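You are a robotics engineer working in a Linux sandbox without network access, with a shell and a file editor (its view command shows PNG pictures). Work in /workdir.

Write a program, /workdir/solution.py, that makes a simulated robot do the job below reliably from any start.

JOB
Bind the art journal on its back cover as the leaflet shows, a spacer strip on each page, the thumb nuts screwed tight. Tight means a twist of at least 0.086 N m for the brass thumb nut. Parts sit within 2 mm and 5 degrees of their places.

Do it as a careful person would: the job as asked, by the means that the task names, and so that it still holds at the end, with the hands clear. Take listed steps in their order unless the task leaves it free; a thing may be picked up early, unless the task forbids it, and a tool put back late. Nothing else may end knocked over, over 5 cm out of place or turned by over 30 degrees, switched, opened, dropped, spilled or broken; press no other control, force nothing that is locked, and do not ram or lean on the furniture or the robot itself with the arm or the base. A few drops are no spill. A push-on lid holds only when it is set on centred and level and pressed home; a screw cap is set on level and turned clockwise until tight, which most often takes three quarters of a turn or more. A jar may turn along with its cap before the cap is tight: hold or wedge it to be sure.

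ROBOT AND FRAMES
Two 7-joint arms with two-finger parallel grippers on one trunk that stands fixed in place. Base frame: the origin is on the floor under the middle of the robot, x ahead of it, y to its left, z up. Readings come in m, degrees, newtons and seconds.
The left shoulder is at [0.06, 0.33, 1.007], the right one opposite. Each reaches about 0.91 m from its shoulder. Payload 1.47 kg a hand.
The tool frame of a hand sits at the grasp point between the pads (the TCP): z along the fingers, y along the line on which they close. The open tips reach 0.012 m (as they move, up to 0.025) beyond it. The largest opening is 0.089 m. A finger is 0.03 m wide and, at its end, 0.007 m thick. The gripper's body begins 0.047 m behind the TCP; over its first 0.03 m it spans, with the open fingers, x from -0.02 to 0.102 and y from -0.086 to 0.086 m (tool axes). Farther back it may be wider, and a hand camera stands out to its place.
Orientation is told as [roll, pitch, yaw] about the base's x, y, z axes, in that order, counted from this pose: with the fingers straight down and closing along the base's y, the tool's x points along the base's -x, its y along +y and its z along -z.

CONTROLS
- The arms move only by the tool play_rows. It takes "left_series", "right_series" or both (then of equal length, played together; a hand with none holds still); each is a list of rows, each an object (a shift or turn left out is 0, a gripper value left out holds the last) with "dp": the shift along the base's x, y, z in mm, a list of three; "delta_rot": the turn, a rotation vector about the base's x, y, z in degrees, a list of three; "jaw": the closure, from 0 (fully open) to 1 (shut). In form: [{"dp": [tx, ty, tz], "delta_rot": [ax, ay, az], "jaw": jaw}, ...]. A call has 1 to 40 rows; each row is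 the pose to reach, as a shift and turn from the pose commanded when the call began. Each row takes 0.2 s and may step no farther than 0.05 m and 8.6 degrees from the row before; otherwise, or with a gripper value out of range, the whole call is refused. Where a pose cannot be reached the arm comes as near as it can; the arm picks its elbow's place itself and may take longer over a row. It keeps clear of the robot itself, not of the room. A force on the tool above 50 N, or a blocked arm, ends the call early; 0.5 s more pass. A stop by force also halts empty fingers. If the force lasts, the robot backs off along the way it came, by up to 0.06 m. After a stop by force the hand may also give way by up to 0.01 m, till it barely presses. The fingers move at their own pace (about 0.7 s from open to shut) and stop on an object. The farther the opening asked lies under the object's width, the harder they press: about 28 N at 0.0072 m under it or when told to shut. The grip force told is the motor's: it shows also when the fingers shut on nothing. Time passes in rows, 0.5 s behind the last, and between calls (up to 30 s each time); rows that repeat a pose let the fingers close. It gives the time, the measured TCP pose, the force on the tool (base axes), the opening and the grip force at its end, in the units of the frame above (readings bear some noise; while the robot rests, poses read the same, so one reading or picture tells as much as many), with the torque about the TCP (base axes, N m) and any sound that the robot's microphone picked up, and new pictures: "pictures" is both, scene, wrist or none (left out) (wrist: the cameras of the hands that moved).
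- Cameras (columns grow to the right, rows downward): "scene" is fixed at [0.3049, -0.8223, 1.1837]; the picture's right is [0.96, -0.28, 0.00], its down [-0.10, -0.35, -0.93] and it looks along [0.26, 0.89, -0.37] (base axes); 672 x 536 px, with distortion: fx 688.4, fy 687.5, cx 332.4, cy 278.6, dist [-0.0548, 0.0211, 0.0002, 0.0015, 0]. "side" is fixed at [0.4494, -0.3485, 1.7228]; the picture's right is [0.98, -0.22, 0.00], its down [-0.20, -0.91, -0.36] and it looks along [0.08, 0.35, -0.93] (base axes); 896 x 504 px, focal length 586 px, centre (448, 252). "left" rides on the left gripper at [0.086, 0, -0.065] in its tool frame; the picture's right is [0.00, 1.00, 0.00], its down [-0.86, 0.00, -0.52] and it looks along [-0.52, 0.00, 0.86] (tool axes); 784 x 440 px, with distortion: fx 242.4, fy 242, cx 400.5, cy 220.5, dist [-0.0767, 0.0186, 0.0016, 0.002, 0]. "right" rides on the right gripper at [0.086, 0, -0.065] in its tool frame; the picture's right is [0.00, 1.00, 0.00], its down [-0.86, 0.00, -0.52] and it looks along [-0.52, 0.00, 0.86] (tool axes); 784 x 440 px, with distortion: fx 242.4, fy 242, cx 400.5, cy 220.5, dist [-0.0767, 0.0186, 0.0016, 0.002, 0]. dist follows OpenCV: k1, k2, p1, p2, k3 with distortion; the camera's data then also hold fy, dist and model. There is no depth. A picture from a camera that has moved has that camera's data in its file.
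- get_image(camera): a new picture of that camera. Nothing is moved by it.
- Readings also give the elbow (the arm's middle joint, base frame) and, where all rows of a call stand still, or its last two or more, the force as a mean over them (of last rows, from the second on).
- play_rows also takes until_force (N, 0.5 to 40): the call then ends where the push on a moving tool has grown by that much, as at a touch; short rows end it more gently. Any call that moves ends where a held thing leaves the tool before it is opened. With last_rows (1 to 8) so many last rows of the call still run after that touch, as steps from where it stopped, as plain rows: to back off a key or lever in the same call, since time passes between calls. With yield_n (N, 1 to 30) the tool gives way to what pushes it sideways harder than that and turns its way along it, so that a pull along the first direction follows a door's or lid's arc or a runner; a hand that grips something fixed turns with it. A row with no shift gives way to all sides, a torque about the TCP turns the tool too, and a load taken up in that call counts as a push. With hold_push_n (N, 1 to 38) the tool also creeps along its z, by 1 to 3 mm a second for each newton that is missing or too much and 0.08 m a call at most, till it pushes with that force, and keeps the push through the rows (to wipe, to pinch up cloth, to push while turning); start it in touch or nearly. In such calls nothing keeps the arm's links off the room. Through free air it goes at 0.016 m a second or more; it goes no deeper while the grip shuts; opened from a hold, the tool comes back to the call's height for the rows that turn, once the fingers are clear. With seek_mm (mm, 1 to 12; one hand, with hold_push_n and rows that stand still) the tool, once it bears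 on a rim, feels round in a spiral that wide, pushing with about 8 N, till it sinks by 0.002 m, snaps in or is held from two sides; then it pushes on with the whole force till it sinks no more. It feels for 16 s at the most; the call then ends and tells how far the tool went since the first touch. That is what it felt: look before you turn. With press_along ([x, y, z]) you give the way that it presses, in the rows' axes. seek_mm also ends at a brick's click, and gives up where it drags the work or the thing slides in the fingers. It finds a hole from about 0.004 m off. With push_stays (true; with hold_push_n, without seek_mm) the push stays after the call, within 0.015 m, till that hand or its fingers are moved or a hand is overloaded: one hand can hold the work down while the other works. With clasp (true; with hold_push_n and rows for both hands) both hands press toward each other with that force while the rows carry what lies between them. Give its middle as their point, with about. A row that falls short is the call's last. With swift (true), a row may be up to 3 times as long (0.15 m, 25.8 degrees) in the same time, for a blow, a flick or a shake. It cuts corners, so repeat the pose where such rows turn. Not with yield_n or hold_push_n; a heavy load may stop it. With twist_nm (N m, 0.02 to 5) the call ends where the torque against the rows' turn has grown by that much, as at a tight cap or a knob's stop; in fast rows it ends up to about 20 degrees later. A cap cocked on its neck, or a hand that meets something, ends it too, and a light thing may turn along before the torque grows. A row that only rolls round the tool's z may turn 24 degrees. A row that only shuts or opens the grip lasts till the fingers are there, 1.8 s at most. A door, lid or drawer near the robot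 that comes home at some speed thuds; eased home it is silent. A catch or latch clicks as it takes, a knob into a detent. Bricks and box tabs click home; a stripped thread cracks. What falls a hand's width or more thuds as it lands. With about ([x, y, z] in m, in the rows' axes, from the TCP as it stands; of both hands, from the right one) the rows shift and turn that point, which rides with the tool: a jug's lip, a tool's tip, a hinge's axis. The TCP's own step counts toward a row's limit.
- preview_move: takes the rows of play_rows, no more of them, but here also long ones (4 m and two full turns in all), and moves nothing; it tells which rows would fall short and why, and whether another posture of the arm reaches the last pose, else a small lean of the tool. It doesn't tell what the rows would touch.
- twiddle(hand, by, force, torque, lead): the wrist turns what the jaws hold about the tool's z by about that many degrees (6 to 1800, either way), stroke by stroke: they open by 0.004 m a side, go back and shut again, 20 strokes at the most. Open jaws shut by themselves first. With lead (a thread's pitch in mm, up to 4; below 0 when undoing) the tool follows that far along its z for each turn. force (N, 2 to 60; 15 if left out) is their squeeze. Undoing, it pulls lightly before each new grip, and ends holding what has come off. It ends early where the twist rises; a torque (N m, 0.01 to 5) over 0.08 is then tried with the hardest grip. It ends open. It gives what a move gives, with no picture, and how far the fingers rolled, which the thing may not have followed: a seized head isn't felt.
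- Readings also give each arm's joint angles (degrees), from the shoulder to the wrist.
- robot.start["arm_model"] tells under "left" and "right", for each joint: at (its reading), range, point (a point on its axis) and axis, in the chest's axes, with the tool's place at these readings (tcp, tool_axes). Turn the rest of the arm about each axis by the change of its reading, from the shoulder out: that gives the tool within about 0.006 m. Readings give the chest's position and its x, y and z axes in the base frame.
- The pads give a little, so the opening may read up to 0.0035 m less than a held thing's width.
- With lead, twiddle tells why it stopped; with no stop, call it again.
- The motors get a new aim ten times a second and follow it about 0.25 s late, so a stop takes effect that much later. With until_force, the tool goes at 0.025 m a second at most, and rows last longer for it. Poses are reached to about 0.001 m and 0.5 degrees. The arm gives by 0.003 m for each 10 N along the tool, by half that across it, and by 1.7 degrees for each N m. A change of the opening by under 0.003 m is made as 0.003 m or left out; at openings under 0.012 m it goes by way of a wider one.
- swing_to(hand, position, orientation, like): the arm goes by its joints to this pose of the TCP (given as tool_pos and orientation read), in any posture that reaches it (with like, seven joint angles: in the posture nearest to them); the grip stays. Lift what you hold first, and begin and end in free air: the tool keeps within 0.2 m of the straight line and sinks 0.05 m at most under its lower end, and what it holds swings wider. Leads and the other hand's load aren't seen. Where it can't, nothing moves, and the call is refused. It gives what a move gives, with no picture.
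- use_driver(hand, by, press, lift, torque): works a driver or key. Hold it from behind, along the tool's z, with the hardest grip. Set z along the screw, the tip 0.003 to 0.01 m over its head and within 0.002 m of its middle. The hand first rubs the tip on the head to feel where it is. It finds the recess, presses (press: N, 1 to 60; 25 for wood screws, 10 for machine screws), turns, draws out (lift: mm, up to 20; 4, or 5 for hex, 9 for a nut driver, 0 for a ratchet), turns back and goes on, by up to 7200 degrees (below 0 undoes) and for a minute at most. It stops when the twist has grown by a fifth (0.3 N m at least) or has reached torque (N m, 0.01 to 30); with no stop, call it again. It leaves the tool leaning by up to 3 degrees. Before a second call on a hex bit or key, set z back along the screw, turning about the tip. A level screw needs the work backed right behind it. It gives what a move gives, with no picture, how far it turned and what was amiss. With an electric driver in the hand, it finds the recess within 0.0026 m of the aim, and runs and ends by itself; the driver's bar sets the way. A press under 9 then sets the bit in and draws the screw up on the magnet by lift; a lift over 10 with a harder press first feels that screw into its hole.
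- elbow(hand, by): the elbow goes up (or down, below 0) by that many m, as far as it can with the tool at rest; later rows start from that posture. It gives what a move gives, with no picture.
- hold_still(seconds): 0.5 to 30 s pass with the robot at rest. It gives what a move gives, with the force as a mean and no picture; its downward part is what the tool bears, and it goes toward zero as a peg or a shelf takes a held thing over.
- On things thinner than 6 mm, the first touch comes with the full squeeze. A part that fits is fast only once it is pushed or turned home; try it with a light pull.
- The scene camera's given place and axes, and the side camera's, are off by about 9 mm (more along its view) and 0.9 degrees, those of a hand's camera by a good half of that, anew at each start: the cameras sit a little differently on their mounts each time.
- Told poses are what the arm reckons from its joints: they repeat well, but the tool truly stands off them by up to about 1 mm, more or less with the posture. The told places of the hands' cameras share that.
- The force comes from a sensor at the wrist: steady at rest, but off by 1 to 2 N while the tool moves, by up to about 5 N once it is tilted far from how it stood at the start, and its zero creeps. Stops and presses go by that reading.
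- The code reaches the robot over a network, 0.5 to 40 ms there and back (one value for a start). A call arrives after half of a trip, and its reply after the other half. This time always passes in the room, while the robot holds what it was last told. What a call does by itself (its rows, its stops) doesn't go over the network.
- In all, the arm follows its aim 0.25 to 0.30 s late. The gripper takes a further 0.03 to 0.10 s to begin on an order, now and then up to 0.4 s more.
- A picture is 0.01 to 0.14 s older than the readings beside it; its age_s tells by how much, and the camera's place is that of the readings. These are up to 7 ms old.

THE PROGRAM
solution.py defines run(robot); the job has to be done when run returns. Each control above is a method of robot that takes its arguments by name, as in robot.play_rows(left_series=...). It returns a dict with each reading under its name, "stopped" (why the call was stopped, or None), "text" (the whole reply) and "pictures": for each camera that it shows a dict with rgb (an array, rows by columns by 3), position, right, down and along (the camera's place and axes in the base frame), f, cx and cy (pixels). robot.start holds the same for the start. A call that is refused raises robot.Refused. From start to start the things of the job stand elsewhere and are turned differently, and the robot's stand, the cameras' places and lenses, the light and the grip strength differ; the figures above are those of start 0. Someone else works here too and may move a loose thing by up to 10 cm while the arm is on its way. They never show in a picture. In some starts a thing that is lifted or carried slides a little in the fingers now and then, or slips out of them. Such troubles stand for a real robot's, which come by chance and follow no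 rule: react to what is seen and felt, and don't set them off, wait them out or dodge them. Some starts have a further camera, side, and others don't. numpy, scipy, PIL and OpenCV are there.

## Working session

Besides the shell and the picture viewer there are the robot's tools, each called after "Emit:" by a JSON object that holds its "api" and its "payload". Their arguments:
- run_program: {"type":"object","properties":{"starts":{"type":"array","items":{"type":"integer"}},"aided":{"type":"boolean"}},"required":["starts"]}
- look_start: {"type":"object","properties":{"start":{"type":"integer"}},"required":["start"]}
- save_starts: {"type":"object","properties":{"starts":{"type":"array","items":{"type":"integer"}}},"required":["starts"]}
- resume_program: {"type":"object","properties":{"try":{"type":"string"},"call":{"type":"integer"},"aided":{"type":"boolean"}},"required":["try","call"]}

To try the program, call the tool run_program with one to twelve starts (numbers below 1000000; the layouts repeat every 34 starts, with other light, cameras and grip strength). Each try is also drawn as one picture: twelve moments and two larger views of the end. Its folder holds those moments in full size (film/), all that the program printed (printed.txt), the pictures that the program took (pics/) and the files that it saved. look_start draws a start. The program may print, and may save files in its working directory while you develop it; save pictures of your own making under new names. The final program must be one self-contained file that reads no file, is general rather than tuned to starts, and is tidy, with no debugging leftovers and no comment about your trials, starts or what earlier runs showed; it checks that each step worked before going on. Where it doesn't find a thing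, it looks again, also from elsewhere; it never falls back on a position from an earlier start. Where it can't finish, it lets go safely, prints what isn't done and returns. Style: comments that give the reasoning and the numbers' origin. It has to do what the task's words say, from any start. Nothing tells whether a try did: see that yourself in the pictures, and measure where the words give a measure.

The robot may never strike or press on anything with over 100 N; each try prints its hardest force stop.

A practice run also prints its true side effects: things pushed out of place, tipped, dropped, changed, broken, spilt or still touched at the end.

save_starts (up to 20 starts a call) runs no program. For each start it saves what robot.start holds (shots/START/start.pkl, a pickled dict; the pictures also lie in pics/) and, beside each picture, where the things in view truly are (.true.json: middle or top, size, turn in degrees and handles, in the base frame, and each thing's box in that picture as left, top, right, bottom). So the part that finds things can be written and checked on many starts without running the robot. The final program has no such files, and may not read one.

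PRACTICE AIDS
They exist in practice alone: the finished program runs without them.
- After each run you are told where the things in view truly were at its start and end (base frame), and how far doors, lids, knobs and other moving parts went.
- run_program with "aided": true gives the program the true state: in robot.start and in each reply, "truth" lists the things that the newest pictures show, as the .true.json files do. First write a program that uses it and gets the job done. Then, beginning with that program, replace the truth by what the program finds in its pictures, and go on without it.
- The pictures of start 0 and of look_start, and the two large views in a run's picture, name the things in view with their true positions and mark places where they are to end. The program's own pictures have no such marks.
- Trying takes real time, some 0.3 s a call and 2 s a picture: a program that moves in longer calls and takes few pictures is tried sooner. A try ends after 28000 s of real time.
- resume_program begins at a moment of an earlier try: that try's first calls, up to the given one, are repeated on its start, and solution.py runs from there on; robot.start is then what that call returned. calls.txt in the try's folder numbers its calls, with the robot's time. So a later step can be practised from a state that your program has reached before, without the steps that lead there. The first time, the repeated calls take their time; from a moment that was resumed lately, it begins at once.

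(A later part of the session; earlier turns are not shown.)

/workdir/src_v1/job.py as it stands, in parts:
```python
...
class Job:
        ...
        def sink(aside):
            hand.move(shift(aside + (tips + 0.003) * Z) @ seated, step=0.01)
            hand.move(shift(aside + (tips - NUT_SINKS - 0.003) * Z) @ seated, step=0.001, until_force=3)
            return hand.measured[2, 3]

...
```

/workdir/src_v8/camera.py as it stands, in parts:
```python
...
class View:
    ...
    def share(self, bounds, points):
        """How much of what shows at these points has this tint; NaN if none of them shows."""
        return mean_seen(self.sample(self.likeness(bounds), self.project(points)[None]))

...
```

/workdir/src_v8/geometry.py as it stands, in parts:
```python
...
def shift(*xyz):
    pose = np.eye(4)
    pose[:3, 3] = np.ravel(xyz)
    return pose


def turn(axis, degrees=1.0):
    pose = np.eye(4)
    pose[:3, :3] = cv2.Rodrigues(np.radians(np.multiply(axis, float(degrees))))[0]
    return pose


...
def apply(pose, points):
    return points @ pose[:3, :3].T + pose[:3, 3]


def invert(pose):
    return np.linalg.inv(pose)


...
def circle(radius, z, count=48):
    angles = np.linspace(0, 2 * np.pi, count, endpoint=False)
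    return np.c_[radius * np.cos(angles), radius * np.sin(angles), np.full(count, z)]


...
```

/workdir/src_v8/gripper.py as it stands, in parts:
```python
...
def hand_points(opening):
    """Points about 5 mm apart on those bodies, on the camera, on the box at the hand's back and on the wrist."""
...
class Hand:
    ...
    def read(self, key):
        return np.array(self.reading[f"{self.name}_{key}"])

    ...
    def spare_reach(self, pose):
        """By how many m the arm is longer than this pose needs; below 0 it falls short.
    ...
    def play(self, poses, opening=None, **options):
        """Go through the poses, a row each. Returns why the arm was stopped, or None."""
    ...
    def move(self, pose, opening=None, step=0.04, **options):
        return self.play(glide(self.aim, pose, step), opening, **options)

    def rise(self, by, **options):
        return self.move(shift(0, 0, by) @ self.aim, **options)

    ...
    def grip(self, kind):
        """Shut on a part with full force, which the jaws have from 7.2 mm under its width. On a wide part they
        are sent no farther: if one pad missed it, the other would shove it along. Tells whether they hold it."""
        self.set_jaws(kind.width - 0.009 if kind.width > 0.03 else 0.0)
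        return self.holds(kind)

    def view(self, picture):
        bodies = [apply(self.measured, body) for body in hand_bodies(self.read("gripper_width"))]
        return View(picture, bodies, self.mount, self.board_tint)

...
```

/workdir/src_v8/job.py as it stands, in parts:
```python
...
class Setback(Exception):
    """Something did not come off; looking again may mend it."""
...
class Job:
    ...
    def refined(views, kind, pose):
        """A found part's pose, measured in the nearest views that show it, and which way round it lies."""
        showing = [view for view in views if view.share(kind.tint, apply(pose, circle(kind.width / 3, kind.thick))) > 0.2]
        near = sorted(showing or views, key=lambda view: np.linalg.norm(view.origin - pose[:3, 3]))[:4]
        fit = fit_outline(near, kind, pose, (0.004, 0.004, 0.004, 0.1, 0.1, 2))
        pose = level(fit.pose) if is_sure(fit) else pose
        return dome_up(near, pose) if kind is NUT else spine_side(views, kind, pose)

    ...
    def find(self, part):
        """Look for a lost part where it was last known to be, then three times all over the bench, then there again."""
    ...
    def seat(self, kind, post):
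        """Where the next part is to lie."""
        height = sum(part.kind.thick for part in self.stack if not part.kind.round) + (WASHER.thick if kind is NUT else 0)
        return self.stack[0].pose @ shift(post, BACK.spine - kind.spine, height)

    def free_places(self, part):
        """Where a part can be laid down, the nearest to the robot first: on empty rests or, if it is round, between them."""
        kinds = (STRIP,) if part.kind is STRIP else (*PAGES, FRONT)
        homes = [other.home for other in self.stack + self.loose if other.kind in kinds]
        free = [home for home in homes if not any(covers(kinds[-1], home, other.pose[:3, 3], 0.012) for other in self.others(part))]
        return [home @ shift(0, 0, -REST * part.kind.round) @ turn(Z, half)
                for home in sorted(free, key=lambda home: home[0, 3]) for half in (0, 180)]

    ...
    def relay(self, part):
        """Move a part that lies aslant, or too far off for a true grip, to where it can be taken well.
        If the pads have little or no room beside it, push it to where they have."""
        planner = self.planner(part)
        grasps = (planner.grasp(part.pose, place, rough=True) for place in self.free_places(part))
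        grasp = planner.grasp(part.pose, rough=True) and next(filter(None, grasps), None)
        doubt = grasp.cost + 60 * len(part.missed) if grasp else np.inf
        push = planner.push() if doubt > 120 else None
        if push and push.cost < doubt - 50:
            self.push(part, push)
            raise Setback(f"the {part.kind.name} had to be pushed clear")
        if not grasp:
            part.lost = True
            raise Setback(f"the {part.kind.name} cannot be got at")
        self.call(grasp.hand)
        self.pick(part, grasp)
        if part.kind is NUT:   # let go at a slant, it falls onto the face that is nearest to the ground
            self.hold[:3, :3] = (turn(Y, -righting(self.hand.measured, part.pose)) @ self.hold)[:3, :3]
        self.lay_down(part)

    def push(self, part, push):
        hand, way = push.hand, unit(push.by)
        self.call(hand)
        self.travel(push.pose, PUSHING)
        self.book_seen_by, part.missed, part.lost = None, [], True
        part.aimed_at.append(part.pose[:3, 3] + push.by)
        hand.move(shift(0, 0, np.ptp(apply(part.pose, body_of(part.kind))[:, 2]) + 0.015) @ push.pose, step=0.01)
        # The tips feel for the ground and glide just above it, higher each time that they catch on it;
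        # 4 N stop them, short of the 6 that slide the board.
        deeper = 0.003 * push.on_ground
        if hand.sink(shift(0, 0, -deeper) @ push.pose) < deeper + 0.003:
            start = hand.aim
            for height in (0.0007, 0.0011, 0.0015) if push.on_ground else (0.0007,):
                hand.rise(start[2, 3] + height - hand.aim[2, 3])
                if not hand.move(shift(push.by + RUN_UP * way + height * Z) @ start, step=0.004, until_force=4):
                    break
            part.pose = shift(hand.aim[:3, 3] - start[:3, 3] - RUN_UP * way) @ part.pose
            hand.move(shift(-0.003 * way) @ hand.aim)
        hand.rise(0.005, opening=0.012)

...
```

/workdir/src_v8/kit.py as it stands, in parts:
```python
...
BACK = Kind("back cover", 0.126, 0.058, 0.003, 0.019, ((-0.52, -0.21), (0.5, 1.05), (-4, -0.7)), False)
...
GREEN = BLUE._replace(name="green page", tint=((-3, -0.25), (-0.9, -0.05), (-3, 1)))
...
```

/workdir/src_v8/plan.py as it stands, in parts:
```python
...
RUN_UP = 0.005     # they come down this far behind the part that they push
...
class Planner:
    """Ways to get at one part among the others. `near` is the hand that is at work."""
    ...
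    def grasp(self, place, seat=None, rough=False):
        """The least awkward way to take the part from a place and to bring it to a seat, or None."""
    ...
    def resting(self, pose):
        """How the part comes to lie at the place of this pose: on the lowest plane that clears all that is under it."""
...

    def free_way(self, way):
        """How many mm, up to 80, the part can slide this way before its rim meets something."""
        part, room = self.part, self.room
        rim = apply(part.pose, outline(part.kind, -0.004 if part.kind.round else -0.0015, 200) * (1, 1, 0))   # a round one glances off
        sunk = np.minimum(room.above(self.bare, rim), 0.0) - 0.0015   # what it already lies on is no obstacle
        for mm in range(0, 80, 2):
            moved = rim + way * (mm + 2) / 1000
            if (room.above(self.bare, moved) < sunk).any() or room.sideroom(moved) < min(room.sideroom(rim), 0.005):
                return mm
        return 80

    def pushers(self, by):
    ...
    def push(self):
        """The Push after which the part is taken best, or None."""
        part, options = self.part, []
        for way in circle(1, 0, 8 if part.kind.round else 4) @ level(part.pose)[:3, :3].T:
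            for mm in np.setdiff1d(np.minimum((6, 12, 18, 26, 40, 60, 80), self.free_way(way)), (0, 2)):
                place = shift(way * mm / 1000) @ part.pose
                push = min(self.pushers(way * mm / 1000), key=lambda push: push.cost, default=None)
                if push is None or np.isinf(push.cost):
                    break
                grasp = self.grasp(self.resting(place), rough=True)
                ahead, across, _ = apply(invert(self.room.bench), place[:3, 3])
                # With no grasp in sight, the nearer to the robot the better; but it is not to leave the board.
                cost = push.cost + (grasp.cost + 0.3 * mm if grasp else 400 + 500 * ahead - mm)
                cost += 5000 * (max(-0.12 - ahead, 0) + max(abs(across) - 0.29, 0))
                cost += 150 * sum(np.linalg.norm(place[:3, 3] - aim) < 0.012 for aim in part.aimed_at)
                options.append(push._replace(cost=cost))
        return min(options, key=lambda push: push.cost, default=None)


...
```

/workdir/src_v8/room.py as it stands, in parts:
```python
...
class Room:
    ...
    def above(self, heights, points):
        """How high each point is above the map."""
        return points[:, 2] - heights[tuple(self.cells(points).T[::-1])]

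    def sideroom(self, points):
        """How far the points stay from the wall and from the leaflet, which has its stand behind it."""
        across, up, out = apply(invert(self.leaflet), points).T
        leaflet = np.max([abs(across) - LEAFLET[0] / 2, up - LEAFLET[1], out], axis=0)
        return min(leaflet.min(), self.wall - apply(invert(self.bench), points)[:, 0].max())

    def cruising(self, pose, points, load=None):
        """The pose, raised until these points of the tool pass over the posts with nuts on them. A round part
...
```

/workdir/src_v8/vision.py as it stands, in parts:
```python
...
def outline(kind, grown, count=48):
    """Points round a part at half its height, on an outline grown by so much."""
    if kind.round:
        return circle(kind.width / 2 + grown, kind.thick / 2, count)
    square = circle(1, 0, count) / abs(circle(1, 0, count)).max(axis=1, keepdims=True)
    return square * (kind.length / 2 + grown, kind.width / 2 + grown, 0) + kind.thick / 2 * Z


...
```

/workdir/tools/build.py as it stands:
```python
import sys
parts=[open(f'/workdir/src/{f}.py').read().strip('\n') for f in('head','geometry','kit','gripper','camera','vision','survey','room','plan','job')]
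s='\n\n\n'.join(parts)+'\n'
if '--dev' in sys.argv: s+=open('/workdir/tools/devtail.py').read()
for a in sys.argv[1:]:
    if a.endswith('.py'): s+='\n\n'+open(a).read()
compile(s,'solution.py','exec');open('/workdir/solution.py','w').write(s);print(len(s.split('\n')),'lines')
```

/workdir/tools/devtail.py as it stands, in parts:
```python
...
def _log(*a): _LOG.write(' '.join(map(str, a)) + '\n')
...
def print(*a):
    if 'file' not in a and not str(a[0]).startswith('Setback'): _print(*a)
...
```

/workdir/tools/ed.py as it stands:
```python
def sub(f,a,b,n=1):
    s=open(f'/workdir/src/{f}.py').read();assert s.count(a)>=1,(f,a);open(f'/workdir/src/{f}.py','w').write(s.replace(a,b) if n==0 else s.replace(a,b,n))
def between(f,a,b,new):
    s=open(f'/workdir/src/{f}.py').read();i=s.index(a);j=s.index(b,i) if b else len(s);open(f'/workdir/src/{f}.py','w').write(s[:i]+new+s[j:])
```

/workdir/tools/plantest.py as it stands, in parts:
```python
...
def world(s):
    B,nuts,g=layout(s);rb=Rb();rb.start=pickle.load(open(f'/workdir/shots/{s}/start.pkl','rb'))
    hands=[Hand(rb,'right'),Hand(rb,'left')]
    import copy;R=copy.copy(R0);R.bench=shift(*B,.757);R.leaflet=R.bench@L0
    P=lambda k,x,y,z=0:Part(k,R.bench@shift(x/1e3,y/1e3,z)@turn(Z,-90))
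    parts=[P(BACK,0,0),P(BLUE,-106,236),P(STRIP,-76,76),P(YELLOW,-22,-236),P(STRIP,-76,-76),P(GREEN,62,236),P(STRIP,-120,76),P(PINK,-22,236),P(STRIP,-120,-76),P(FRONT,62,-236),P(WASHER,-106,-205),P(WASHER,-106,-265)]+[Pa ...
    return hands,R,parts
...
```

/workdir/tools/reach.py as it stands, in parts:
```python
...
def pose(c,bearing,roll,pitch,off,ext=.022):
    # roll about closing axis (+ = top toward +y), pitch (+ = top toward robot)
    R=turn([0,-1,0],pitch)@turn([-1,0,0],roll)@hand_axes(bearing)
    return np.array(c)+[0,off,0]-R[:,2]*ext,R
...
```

```bash
cd /workdir; cat > /tmp/pt.py <<'E'
import sys;A=sys.argv[1:];sys.argv=['x'];__name__='m'
exec(open('/workdir/tools/plantest.py').read())
def state(s,k):
    hands,R,parts=world(s);z=.003
    for p in parts[1:k]:
        p.pose=parts[0].pose@shift(0,BACK.spine-p.kind.spine,z);z+=p.kind.thick
    return hands,R,parts,parts[k]
def show(s,k,pose=None):
    hands,R,parts,p=state(s,k)
    if pose is not None: p.pose=shift(np.array(pose[:3])/1e3)@turn(Z,pose[3])@turn(X,pose[4])
    t0=time.time();PL=Planner(hands,hands[0],R,parts,p);g=PL.grasp(p.pose,rough=True);u=PL.push()
    print(s,p.kind.name,(p.pose[:3,3]*1e3).round(),'grasp',g and (g.grip.roll,round(np.degrees(np.arcsin(g.grip.pose[2,1]))),round(g.cost)),'push',u and ((u.by*1e3).round()[:2],round(np.degrees(np.arcsin(u.pose[2,0]))),round(u.cost)),round(time.time()-t0))
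for s in (11,23):
    show(s,5);show(s,9)
show(11,9,(801,-211,757.9,-90,0));show(11,9,(797.5,-211,757.9,-90,0));show(11,9,(762.3,-211.4,753.9,-90,8));show(11,9,(770,-211.4,753.5,-90,8.5))
E
python3 /tmp/pt.py; grep -E '^(== front|    ASTRAY front)' runs/022_start159/log.txt | cut -c1-130
```

```text
11 green page [810. 261. 757.] grasp (0, -7, 132) push (array([-6.,  0.]), 24, 159) 11
11 front cover [ 810. -211.  757.] grasp (12, 7, 153) push (array([-80.,   0.]), 24, 64) 13
23 green page [810. 111. 757.] grasp None push (array([-6.,  0.]), 32, 254) 11
23 front cover [ 810. -361.  757.] grasp (-4, 7, 109) push (array([-80.,   0.]), 24, 64) 14
11 front cover [ 801. -211.  758.] grasp (0, 7, 90) push (array([-80.,   0.]), 24, 57) 15
11 front cover [ 798. -211.  758.] grasp (0, 7, 86) push (array([-60.,   0.]), 24, 51) 15
11 front cover [ 762. -211.  754.] grasp (0, 0, 43) push (array([6., 0.]), 0, 15) 10
11 front cover [ 770. -211.  754.] grasp (4, 0, 59) push (array([ 0., 12.]), 0, 85) 13
== front cover (810.5 -359.7 756.6) yaw -89.8 tip (0.0 0.0) None cpu 61 wall 904
== front cover (810.5 -359.7 756.6) yaw -89.8 tip (0.0 0.0) right roll -4 pitch 7 off -0 c135 facing -180 cpu 62 wall 905
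    ASTRAY front cover (767.1 -360.7 753.0) yaw -89.9 tip (-0.0 8.3)
== front cover (767.1 -360.7 753.0) yaw -89.9 tip (-0.0 8.3) right roll 8 pitch 0 off -0 c76 facing -180 cpu 79 wall 972
== front cover (642.1 111.6 757.1) yaw 90.1 tip (0.0 0.0) None cpu 79 wall 1054
== front cover (642.1 111.6 757.1) yaw 90.1 tip (0.0 0.0) None cpu 79 wall 1054
== front cover (642.1 111.6 757.1) yaw 90.1 tip (0.0 0.0) left roll 0 pitch 0 off -0 c11 facing -180 cpu 81 wall 1056
== front cover (642.3 112.0 755.8) yaw -89.6 tip (0.0 0.1) right roll 8 pitch 0 off 0 c21 facing -180 cpu 81 wall 1076
```

```bash
cd /workdir; python3 - <<'E'
exec(open('/workdir/tools/ed.py').read())
sub('plan','''    def free_way(self, way):
        """How many mm, up to 80, the part can slide this way before its rim meets something."""
        part, room = self.part, self.room
        rim = apply(part.pose, outline(part.kind, -0.004 if part.kind.round else -0.0015, 200) * (1, 1, 0))   # a round one glances off
        sunk = np.minimum(room.above(self.bare, rim), 0.0) - 0.0015   # what it already lies on is no obstacle
        for mm in range(0, 80, 2):
            moved = rim + way * (mm + 2) / 1000
            if (room.above(self.bare, moved) < sunk).any() or room.sideroom(moved) < min(room.sideroom(rim), 0.005):
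                return mm
        return 80
''','''    def slides(self, way):
        """As the part is pushed this way, until its rim meets something: how many mm it has gone, and how it then lies.
        A rim that touches something may be seen within it, so rings farther in are watched too; a round part glances off."""
        kind, room, pose, gone = self.part.kind, self.room, self.part.pose, 0
        rings = np.vstack([outline(kind, -inset - 0.0025 * kind.round, 200) for inset in (0.0015, 0.0035, 0.0055)]) * (1, 1, 0)
        for goal in (6, 12, 18, 26, 40, 60, 80):
            rim = apply(pose, rings)
            sunk = np.minimum(room.above(self.bare, rim), 0.0) - 0.0015   # what it already lies on is no obstacle
            free = 0
            while gone + free < goal:
                moved = rim + way * (free + 2) / 1000
                if (room.above(self.bare, moved) < sunk).any() or room.sideroom(moved) < min(room.sideroom(rim), 0.005):
                    break
                free += 2
            if free > 2:
                pose, gone = self.resting(shift(way * free / 1000) @ pose), gone + free
                yield gone, pose
            if gone < goal:
                return
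''')
sub('plan','''            for mm in np.setdiff1d(np.minimum((6, 12, 18, 26, 40, 60, 80), self.free_way(way)), (0, 2)):
                place = shift(way * mm / 1000) @ part.pose
''','''            for mm, place in self.slides(way):
''')
sub('plan','grasp = self.grasp(self.resting(place), rough=True)','grasp = self.grasp(place, rough=True)')
sub('job','''        planner = self.planner(part)
        grasps = (planner.grasp(part.pose, place, rough=True) for place in self.free_places(part))
        grasp = planner.grasp(part.pose, rough=True) and next(filter(None, grasps), None)
        doubt = grasp.cost + 60 * len(part.missed) if grasp else np.inf
        push = planner.push() if doubt > 120 else None
        if push and push.cost < doubt - 50:
''','''        if part.pose is part.home:   # so far it has been seen from afar only
            self.find(part)
        planner, grasp = self.planner(part), None
        if planner.grasp(part.pose, rough=True):
            grasps = (planner.grasp(part.pose, place, rough=True) for place in self.free_places(part)[:6])
            grasp = min(filter(None, grasps), key=lambda grasp: grasp.cost + 200 * grasp.seat[0, 3], default=None)
        # Each grasp and each push that has not helped speaks for the other.
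        doubt = grasp.cost + 60 * len(part.missed) - 40 * len(part.aimed_at) if grasp else np.inf
        push = planner.push() if doubt > 120 else None
        if push and push.cost < doubt - 50:
''')
between('job','''        # The tips feel for the ground and glide''','''            part.pose = shift(hand.aim[:3, 3] - start''','''        # The tips feel for the ground and glide just above it. 3 N stop them: little more would slide the board.
        deeper = 0.003 * push.on_ground
        if hand.sink(shift(0, 0, -deeper) @ push.pose) < deeper + 0.003:
            hand.rise(0.001)
            start = hand.aim
            hand.move(shift(push.by + RUN_UP * way) @ start, step=0.002, until_force=3)
''')
sub('job','''if view.share(kind.tint, apply(pose, circle(kind.width / 3, kind.thick))) > 0.2]''','''if view.share(kind.tint, apply(pose, outline(kind, -0.003))) > 0.2]''')
E
cat tools/ed.py; grep -n -A22 'def push(self, part, push)' src/job.py; python3 tools/build.py --dev; python3 /tmp/pt.py
```

```text
def sub(f,a,b,n=1):
    s=open(f'/workdir/src/{f}.py').read();assert s.count(a)>=1,(f,a);open(f'/workdir/src/{f}.py','w').write(s.replace(a,b) if n==0 else s.replace(a,b,n))
def between(f,a,b,new):
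    s=open(f'/workdir/src/{f}.py').read();i=s.index(a);j=s.index(b,i) if b else len(s);open(f'/workdir/src/{f}.py','w').write(s[:i]+new+s[j:])
313:    def push(self, part, push):
314-        hand, way = push.hand, unit(push.by)
315-        self.call(hand)
316-        self.travel(push.pose, PUSHING)
317-        self.book_seen_by, part.missed, part.lost = None, [], True
318-        part.aimed_at.append(part.pose[:3, 3] + push.by)
319-        hand.move(shift(0, 0, np.ptp(apply(part.pose, body_of(part.kind))[:, 2]) + 0.015) @ push.pose, step=0.01)
320-        # The tips feel for the ground and glide just above it. 3 N stop them: little more would slide the board.
321-        deeper = 0.003 * push.on_ground
322-        if hand.sink(shift(0, 0, -deeper) @ push.pose) < deeper + 0.003:
323-            hand.rise(0.001)
324-            start = hand.aim
325-            hand.move(shift(push.by + RUN_UP * way) @ start, step=0.002, until_force=3)
326-            part.pose = shift(hand.aim[:3, 3] - start[:3, 3] - RUN_UP * way) @ part.pose
327-            hand.move(shift(-0.003 * way) @ hand.aim)
328-        hand.rise(0.005, opening=0.012)
329-
330-    # ----- The steps -----
331-
332-    def bring(self, part, post):
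333-        """Take a part and set it on its post or posts."""
334-        def plan():
335-            hides_book = covers(BACK, self.stack[0].pose, part.pose[:3, 3], 0.02) and not part.kind.round
1835 lines
11 green page [810. 261. 757.] grasp (0, -7, 132) push (array([-6.,  0.]), 24, 159) 12
11 front cover [ 810. -211.  757.] grasp (12, 7, 153) push (array([-40.,   0.]), 24, 125) 11
23 green page [810. 111. 757.] grasp None push (array([-6.,  0.]), 32, 254) 11
23 front cover [ 810. -361.  757.] grasp (-4, 7, 109) push (array([-40.,   0.]), 24, 108) 10
11 front cover [ 801. -211.  758.] grasp (0, 7, 90) push (array([-32.,   0.]), 24, 53) 11
11 front cover [ 798. -211.  758.] grasp (0, 7, 86) push (array([6., 0.]), 0, 111) 12
11 front cover [ 762. -211.  754.] grasp (0, 0, 43) push (array([6., 0.]), 0, 15) 9
11 front cover [ 770. -211.  754.] grasp (4, 0, 59) push (array([ 0., 12.]), 0, 85) 13
```

```bash
cd /workdir; python3 - <<'E'
exec(open('/workdir/tools/ed.py').read())
sub('job','''            hand.rise(0.001)
            start = hand.aim
''','''            hand.rise(0.0007)
            start = hand.aim
''')
E
cat tools/x6.py; echo ------; cat tools/x6a.py; echo; ls runs | grep -E '^01[6-9]'
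```

```text
# repeated injected drops at chosen or random places of the natural way; _PLAN is set by a file given after this one
_rs = np.random.default_rng(int(_tm.time() * 1e6) % 1000003)
_carry = Job.carry
def _natural(job, part, goal):
    b = invert(job.room.bench); a, e = apply(b, part.home[:3, 3])[:2], apply(b, (goal @ job.hold)[:3, 3])[:2]
    pts = np.array([a, (-.016, a[1]), (-.016, e[1]), e] if part.kind.width > .03 else [a, e])
    L = np.r_[0, np.cumsum(np.linalg.norm(np.diff(pts, axis=0), axis=1))]; t = np.clip(_rs.uniform(-.03, L[-1] + .02), 0, L[-1])
    return 1000 * np.array([np.interp(t, L, pts[:, k]) for k in (0, 1)]) + _rs.normal(0, 1.5, 2)
def _xcarry(job, part, goal):
    if _sys._getframe(1).f_code.co_name == 'offer' and getattr(part, 'todo', None):
        at = part.todo.pop(0); part.tries = 0; h = job.hand
        at = _natural(job, part, goal) if at is None else np.array(at)
        held = goal @ job.hold; g = shift(apply(job.room.bench, np.r_[at / 1000, 0]) * (1, 1, 0) - held[:3, 3] * (1, 1, 0)) @ goal
        if h.spare_reach(job.room.cruising(g, hand_points(h.opening))) > .002:
            _carry(job, part, g); _log('DROP', part.kind.name, '%.0f %.0f' % tuple(at)); o = h.opening
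            h.play([h.aim] * 2, part.kind.width + 0.008); h.play([h.aim] * 2, o)
            raise Setback('dropped')
    _carry(job, part, goal)
Job.carry = _xcarry
class _GiveUp(Exception): pass
def _limit(job):
    place = job.place
    def limited(part, post):
        if not hasattr(part, 'todo'): part.todo, part.tries = list(_todo(job, part)), 0
        part.tries += 1
        if part.tries > 8: raise _GiveUp
        place(part, post)
    job.place = limited
def _add(job, kind, post):
    part = min((p for p in job.loose if p.kind is kind), key=lambda p: np.linalg.norm(p.pose[:3, 3] - (job.hand or job.hands[0]).shoulder))
    while True:
        try:
            job.place(part, post); job.loose.remove(part); job.stack.append(part); _log('DONE', kind.name, len(job.stack) - 1); return
        except (Setback, job.robot.Refused) as e:
            if not isinstance(e, Setback): _log('!! SETBACK refused', e)
            job.empty_hand(part)
def _run(robot):
    job = _JOB[0] = Job(robot); job.survey(); _limit(job); tighten = job.tighten
    try:
        for done, kind in _steps(job):
            job.tighten = tighten if done == 12 else lambda nut: None
            _add(job, kind, POSTS[done % 2] if kind.round else 0.0)
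    except _GiveUp: _log('GAVE UP', kind.name)
    job.park()
_sa = see_astray
_JOB = [None]
def see_astray(views, kind, around):
    if kind is WASHER:
        for v in views: v.hide([apply(p.pose, corners_of(.12, .055, .006)) for p in _JOB[0].loose if p.kind in PAGES])
    return _sa(views, kind, around)
------
_CAP = 1000
def _mode(job): return {(648, 75): 0, (698, 25): 1, (748, 25): 2, (698, -125): 3}.get(tuple(int(round((v - o) / 50) * 50 + o) for v, o in zip(job.room.bench[:2, 3] * 1000, (48, 25))), 4)
def _steps(job):
    _log('MODE', _mode(job))
    return list(enumerate(STEPS)) if _mode(job) < 4 else [(9, WASHER), (11, NUT), (10, WASHER), (12, NUT)]
def _todo(job, part):
    m = _mode(job)
    if part.kind is BLUE: return [[(-16, 10), (-82, 236), (-16, 130)], [(-84, 236), (-30, 236), (-5, 0)], [(-16, 20), (-80, 236)], [(-6, 0), (-16, 110), (-55, 236)]][m]
    if part.kind is STRIP: return [[(-46, 0), (0, 20)], [(-46, 43), (-30, 20)], [(-46, 10)], [(-44, -20), (8, 0)]][m]
    if part.kind is YELLOW: return [(-16, -30), (-16, -125)]
    return [None] * 4
_fp = Job.free_places
Job.free_places = lambda job, part: _fp(job, part) if _mode(job) < 4 else [job.room.bench @ shift(-.02, y, -REST) @ turn(Z, h) for y in (-.12, .12) for h in (0, 180)]

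016_start11
016_start16
016_start2
016_start22
016_start5
016_start7
017_start0
018_start36
018_start39
018_start45
018_start50
018_start51
018_start56
019_start36
019_start39
019_start45
019_start50
019_start51
019_start56
```

```bash
cd /workdir; cat > tools/x8.py <<'E'
# real flow with injected drops at random places of the natural way (aided runs only); nuts are not tightened
_CAP = 1400
_rs = np.random.default_rng(int(_tm.time() * 1e6) % 1000003)
_carry = Job.carry
def _natural(job, part, goal):
    b = invert(job.room.bench); a, e = apply(b, job.hand.aim[:3, 3] + (job.hand.aim @ job.hold - job.hand.aim)[:3, 3])[:2], apply(b, (goal @ job.hold)[:3, 3])[:2]
    pts = np.array([a, (-.016, a[1]), (-.016, e[1]), e] if part.kind.width > .03 else [a, e])
    L = np.r_[0, np.cumsum(np.linalg.norm(np.diff(pts, axis=0), axis=1))]; t = np.clip(_rs.uniform(-.03, L[-1] + .02), 0, L[-1])
    return 1000 * np.array([np.interp(t, L, pts[:, k]) for k in (0, 1)]) + _rs.normal(0, 1.5, 2)
def _xcarry(job, part, goal):
    h = job.hand; first = not getattr(part, 'dropped', 0)
    if first and (part.kind is GREEN or _rs.random() < .4):
        at = _natural(job, part, goal)
        if part.kind is GREEN and _rs.random() < .6: at = np.array([-24 + _rs.normal(0, 3), 238])
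        held = goal @ job.hold if _sys._getframe(1).f_code.co_name != 'lay_down' else h.aim @ job.hold
        g = shift(apply(job.room.bench, np.r_[at / 1000, 0]) * (1, 1, 0) - held[:3, 3] * (1, 1, 0)) @ held @ invert(job.hold)
        if h.spare_reach(job.room.cruising(g, hand_points(h.opening))) > .002:
            part.dropped = 1
            _carry(job, part, g); _log('DROP', part.kind.name, '%.0f %.0f' % tuple(at)); o = h.opening
            h.play([h.aim] * 2, part.kind.width + 0.008); h.play([h.aim] * 2, o)
            raise Setback('dropped')
    _carry(job, part, goal)
Job.carry = _xcarry
def _tight(job, nut): nut.lost = False
Job.tighten = _tight
E
python3 tools/build.py --dev; timeout 500 python3 tools/mock.py 2>&1 | tail -5; python3 tools/build.py --dev tools/x8.py; timeout 70 python3 tools/mock.py 2>&1 | grep -E 'DROP|Trace|Error|SETB' | head; rm -rf src_v9; cp -r src src_v9
```

```text
1835 lines
The journal is bound.
  #645 t944 r n2  (666.3 17.6 838.2) F(0.0 0.0 0.0) Tz0.00 w28.0  ['']
  #646 t948 r n14  (510.0 -489.9 1007.2) F(0.0 0.0 0.0) Tz0.00 w89.0  ['']
  #647 t948 r n1  (510.0 -489.9 1007.2) F(0.0 0.0 0.0) Tz0.00 w89.0  ['']
END cpu 53 wall 51
1862 lines
!! SETBACK the yellow page does not show flat on the book
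!! SETBACK the green page does not show flat on the book
!! SETBACK the spacer strip does not show flat on the book
!! SETBACK the spacer strip did not go over the posts
!! SETBACK the spacer strip does not show flat on the book
!! SETBACK the washer did not go over the posts
```

```bash
cd /workdir && ls && ls src && wc -l src/*
```

```text
pics
runs
shots
solution.py
src
src_v1
src_v2
src_v3
src_v4
src_v5
src_v6
src_v7
src_v8
src_v9
start0
tools
view
camera.py
geometry.py
gripper.py
head.py
job.py
kit.py
plan.py
room.py
survey.py
vision.py
  140 src/camera.py
   77 src/geometry.py
  197 src/gripper.py
   21 src/head.py
  546 src/job.py
   34 src/kit.py
  279 src/plan.py
   88 src/room.py
   79 src/survey.py
  284 src/vision.py
 1745 total
```

```bash
cd /workdir && cat tools/x8.py && diff -r src src_v9 && echo same && python3 tools/build.py --dev tools/x8.py && wc -l solution.py
```

```text
# real flow with injected drops at random places of the natural way (aided runs only); nuts are not tightened
_CAP = 1400
_rs = np.random.default_rng(int(_tm.time() * 1e6) % 1000003)
_carry = Job.carry
def _natural(job, part, goal):
    b = invert(job.room.bench); a, e = apply(b, job.hand.aim[:3, 3] + (job.hand.aim @ job.hold - job.hand.aim)[:3, 3])[:2], apply(b, (goal @ job.hold)[:3, 3])[:2]
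    pts = np.array([a, (-.016, a[1]), (-.016, e[1]), e] if part.kind.width > .03 else [a, e])
    L = np.r_[0, np.cumsum(np.linalg.norm(np.diff(pts, axis=0), axis=1))]; t = np.clip(_rs.uniform(-.03, L[-1] + .02), 0, L[-1])
    return 1000 * np.array([np.interp(t, L, pts[:, k]) for k in (0, 1)]) + _rs.normal(0, 1.5, 2)
def _xcarry(job, part, goal):
    h = job.hand; first = not getattr(part, 'dropped', 0)
    if first and (part.kind is GREEN or _rs.random() < .4):
        at = _natural(job, part, goal)
        if part.kind is GREEN and _rs.random() < .6: at = np.array([-24 + _rs.normal(0, 3), 238])
        held = goal @ job.hold if _sys._getframe(1).f_code.co_name != 'lay_down' else h.aim @ job.hold
        g = shift(apply(job.room.bench, np.r_[at / 1000, 0]) * (1, 1, 0) - held[:3, 3] * (1, 1, 0)) @ held @ invert(job.hold)
        if h.spare_reach(job.room.cruising(g, hand_points(h.opening))) > .002:
            part.dropped = 1
            _carry(job, part, g); _log('DROP', part.kind.name, '%.0f %.0f' % tuple(at)); o = h.opening
            h.play([h.aim] * 2, part.kind.width + 0.008); h.play([h.aim] * 2, o)
            raise Setback('dropped')
    _carry(job, part, goal)
Job.carry = _xcarry
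def _tight(job, nut): nut.lost = False
Job.tighten = _tight
same
1862 lines
1861 solution.py
```

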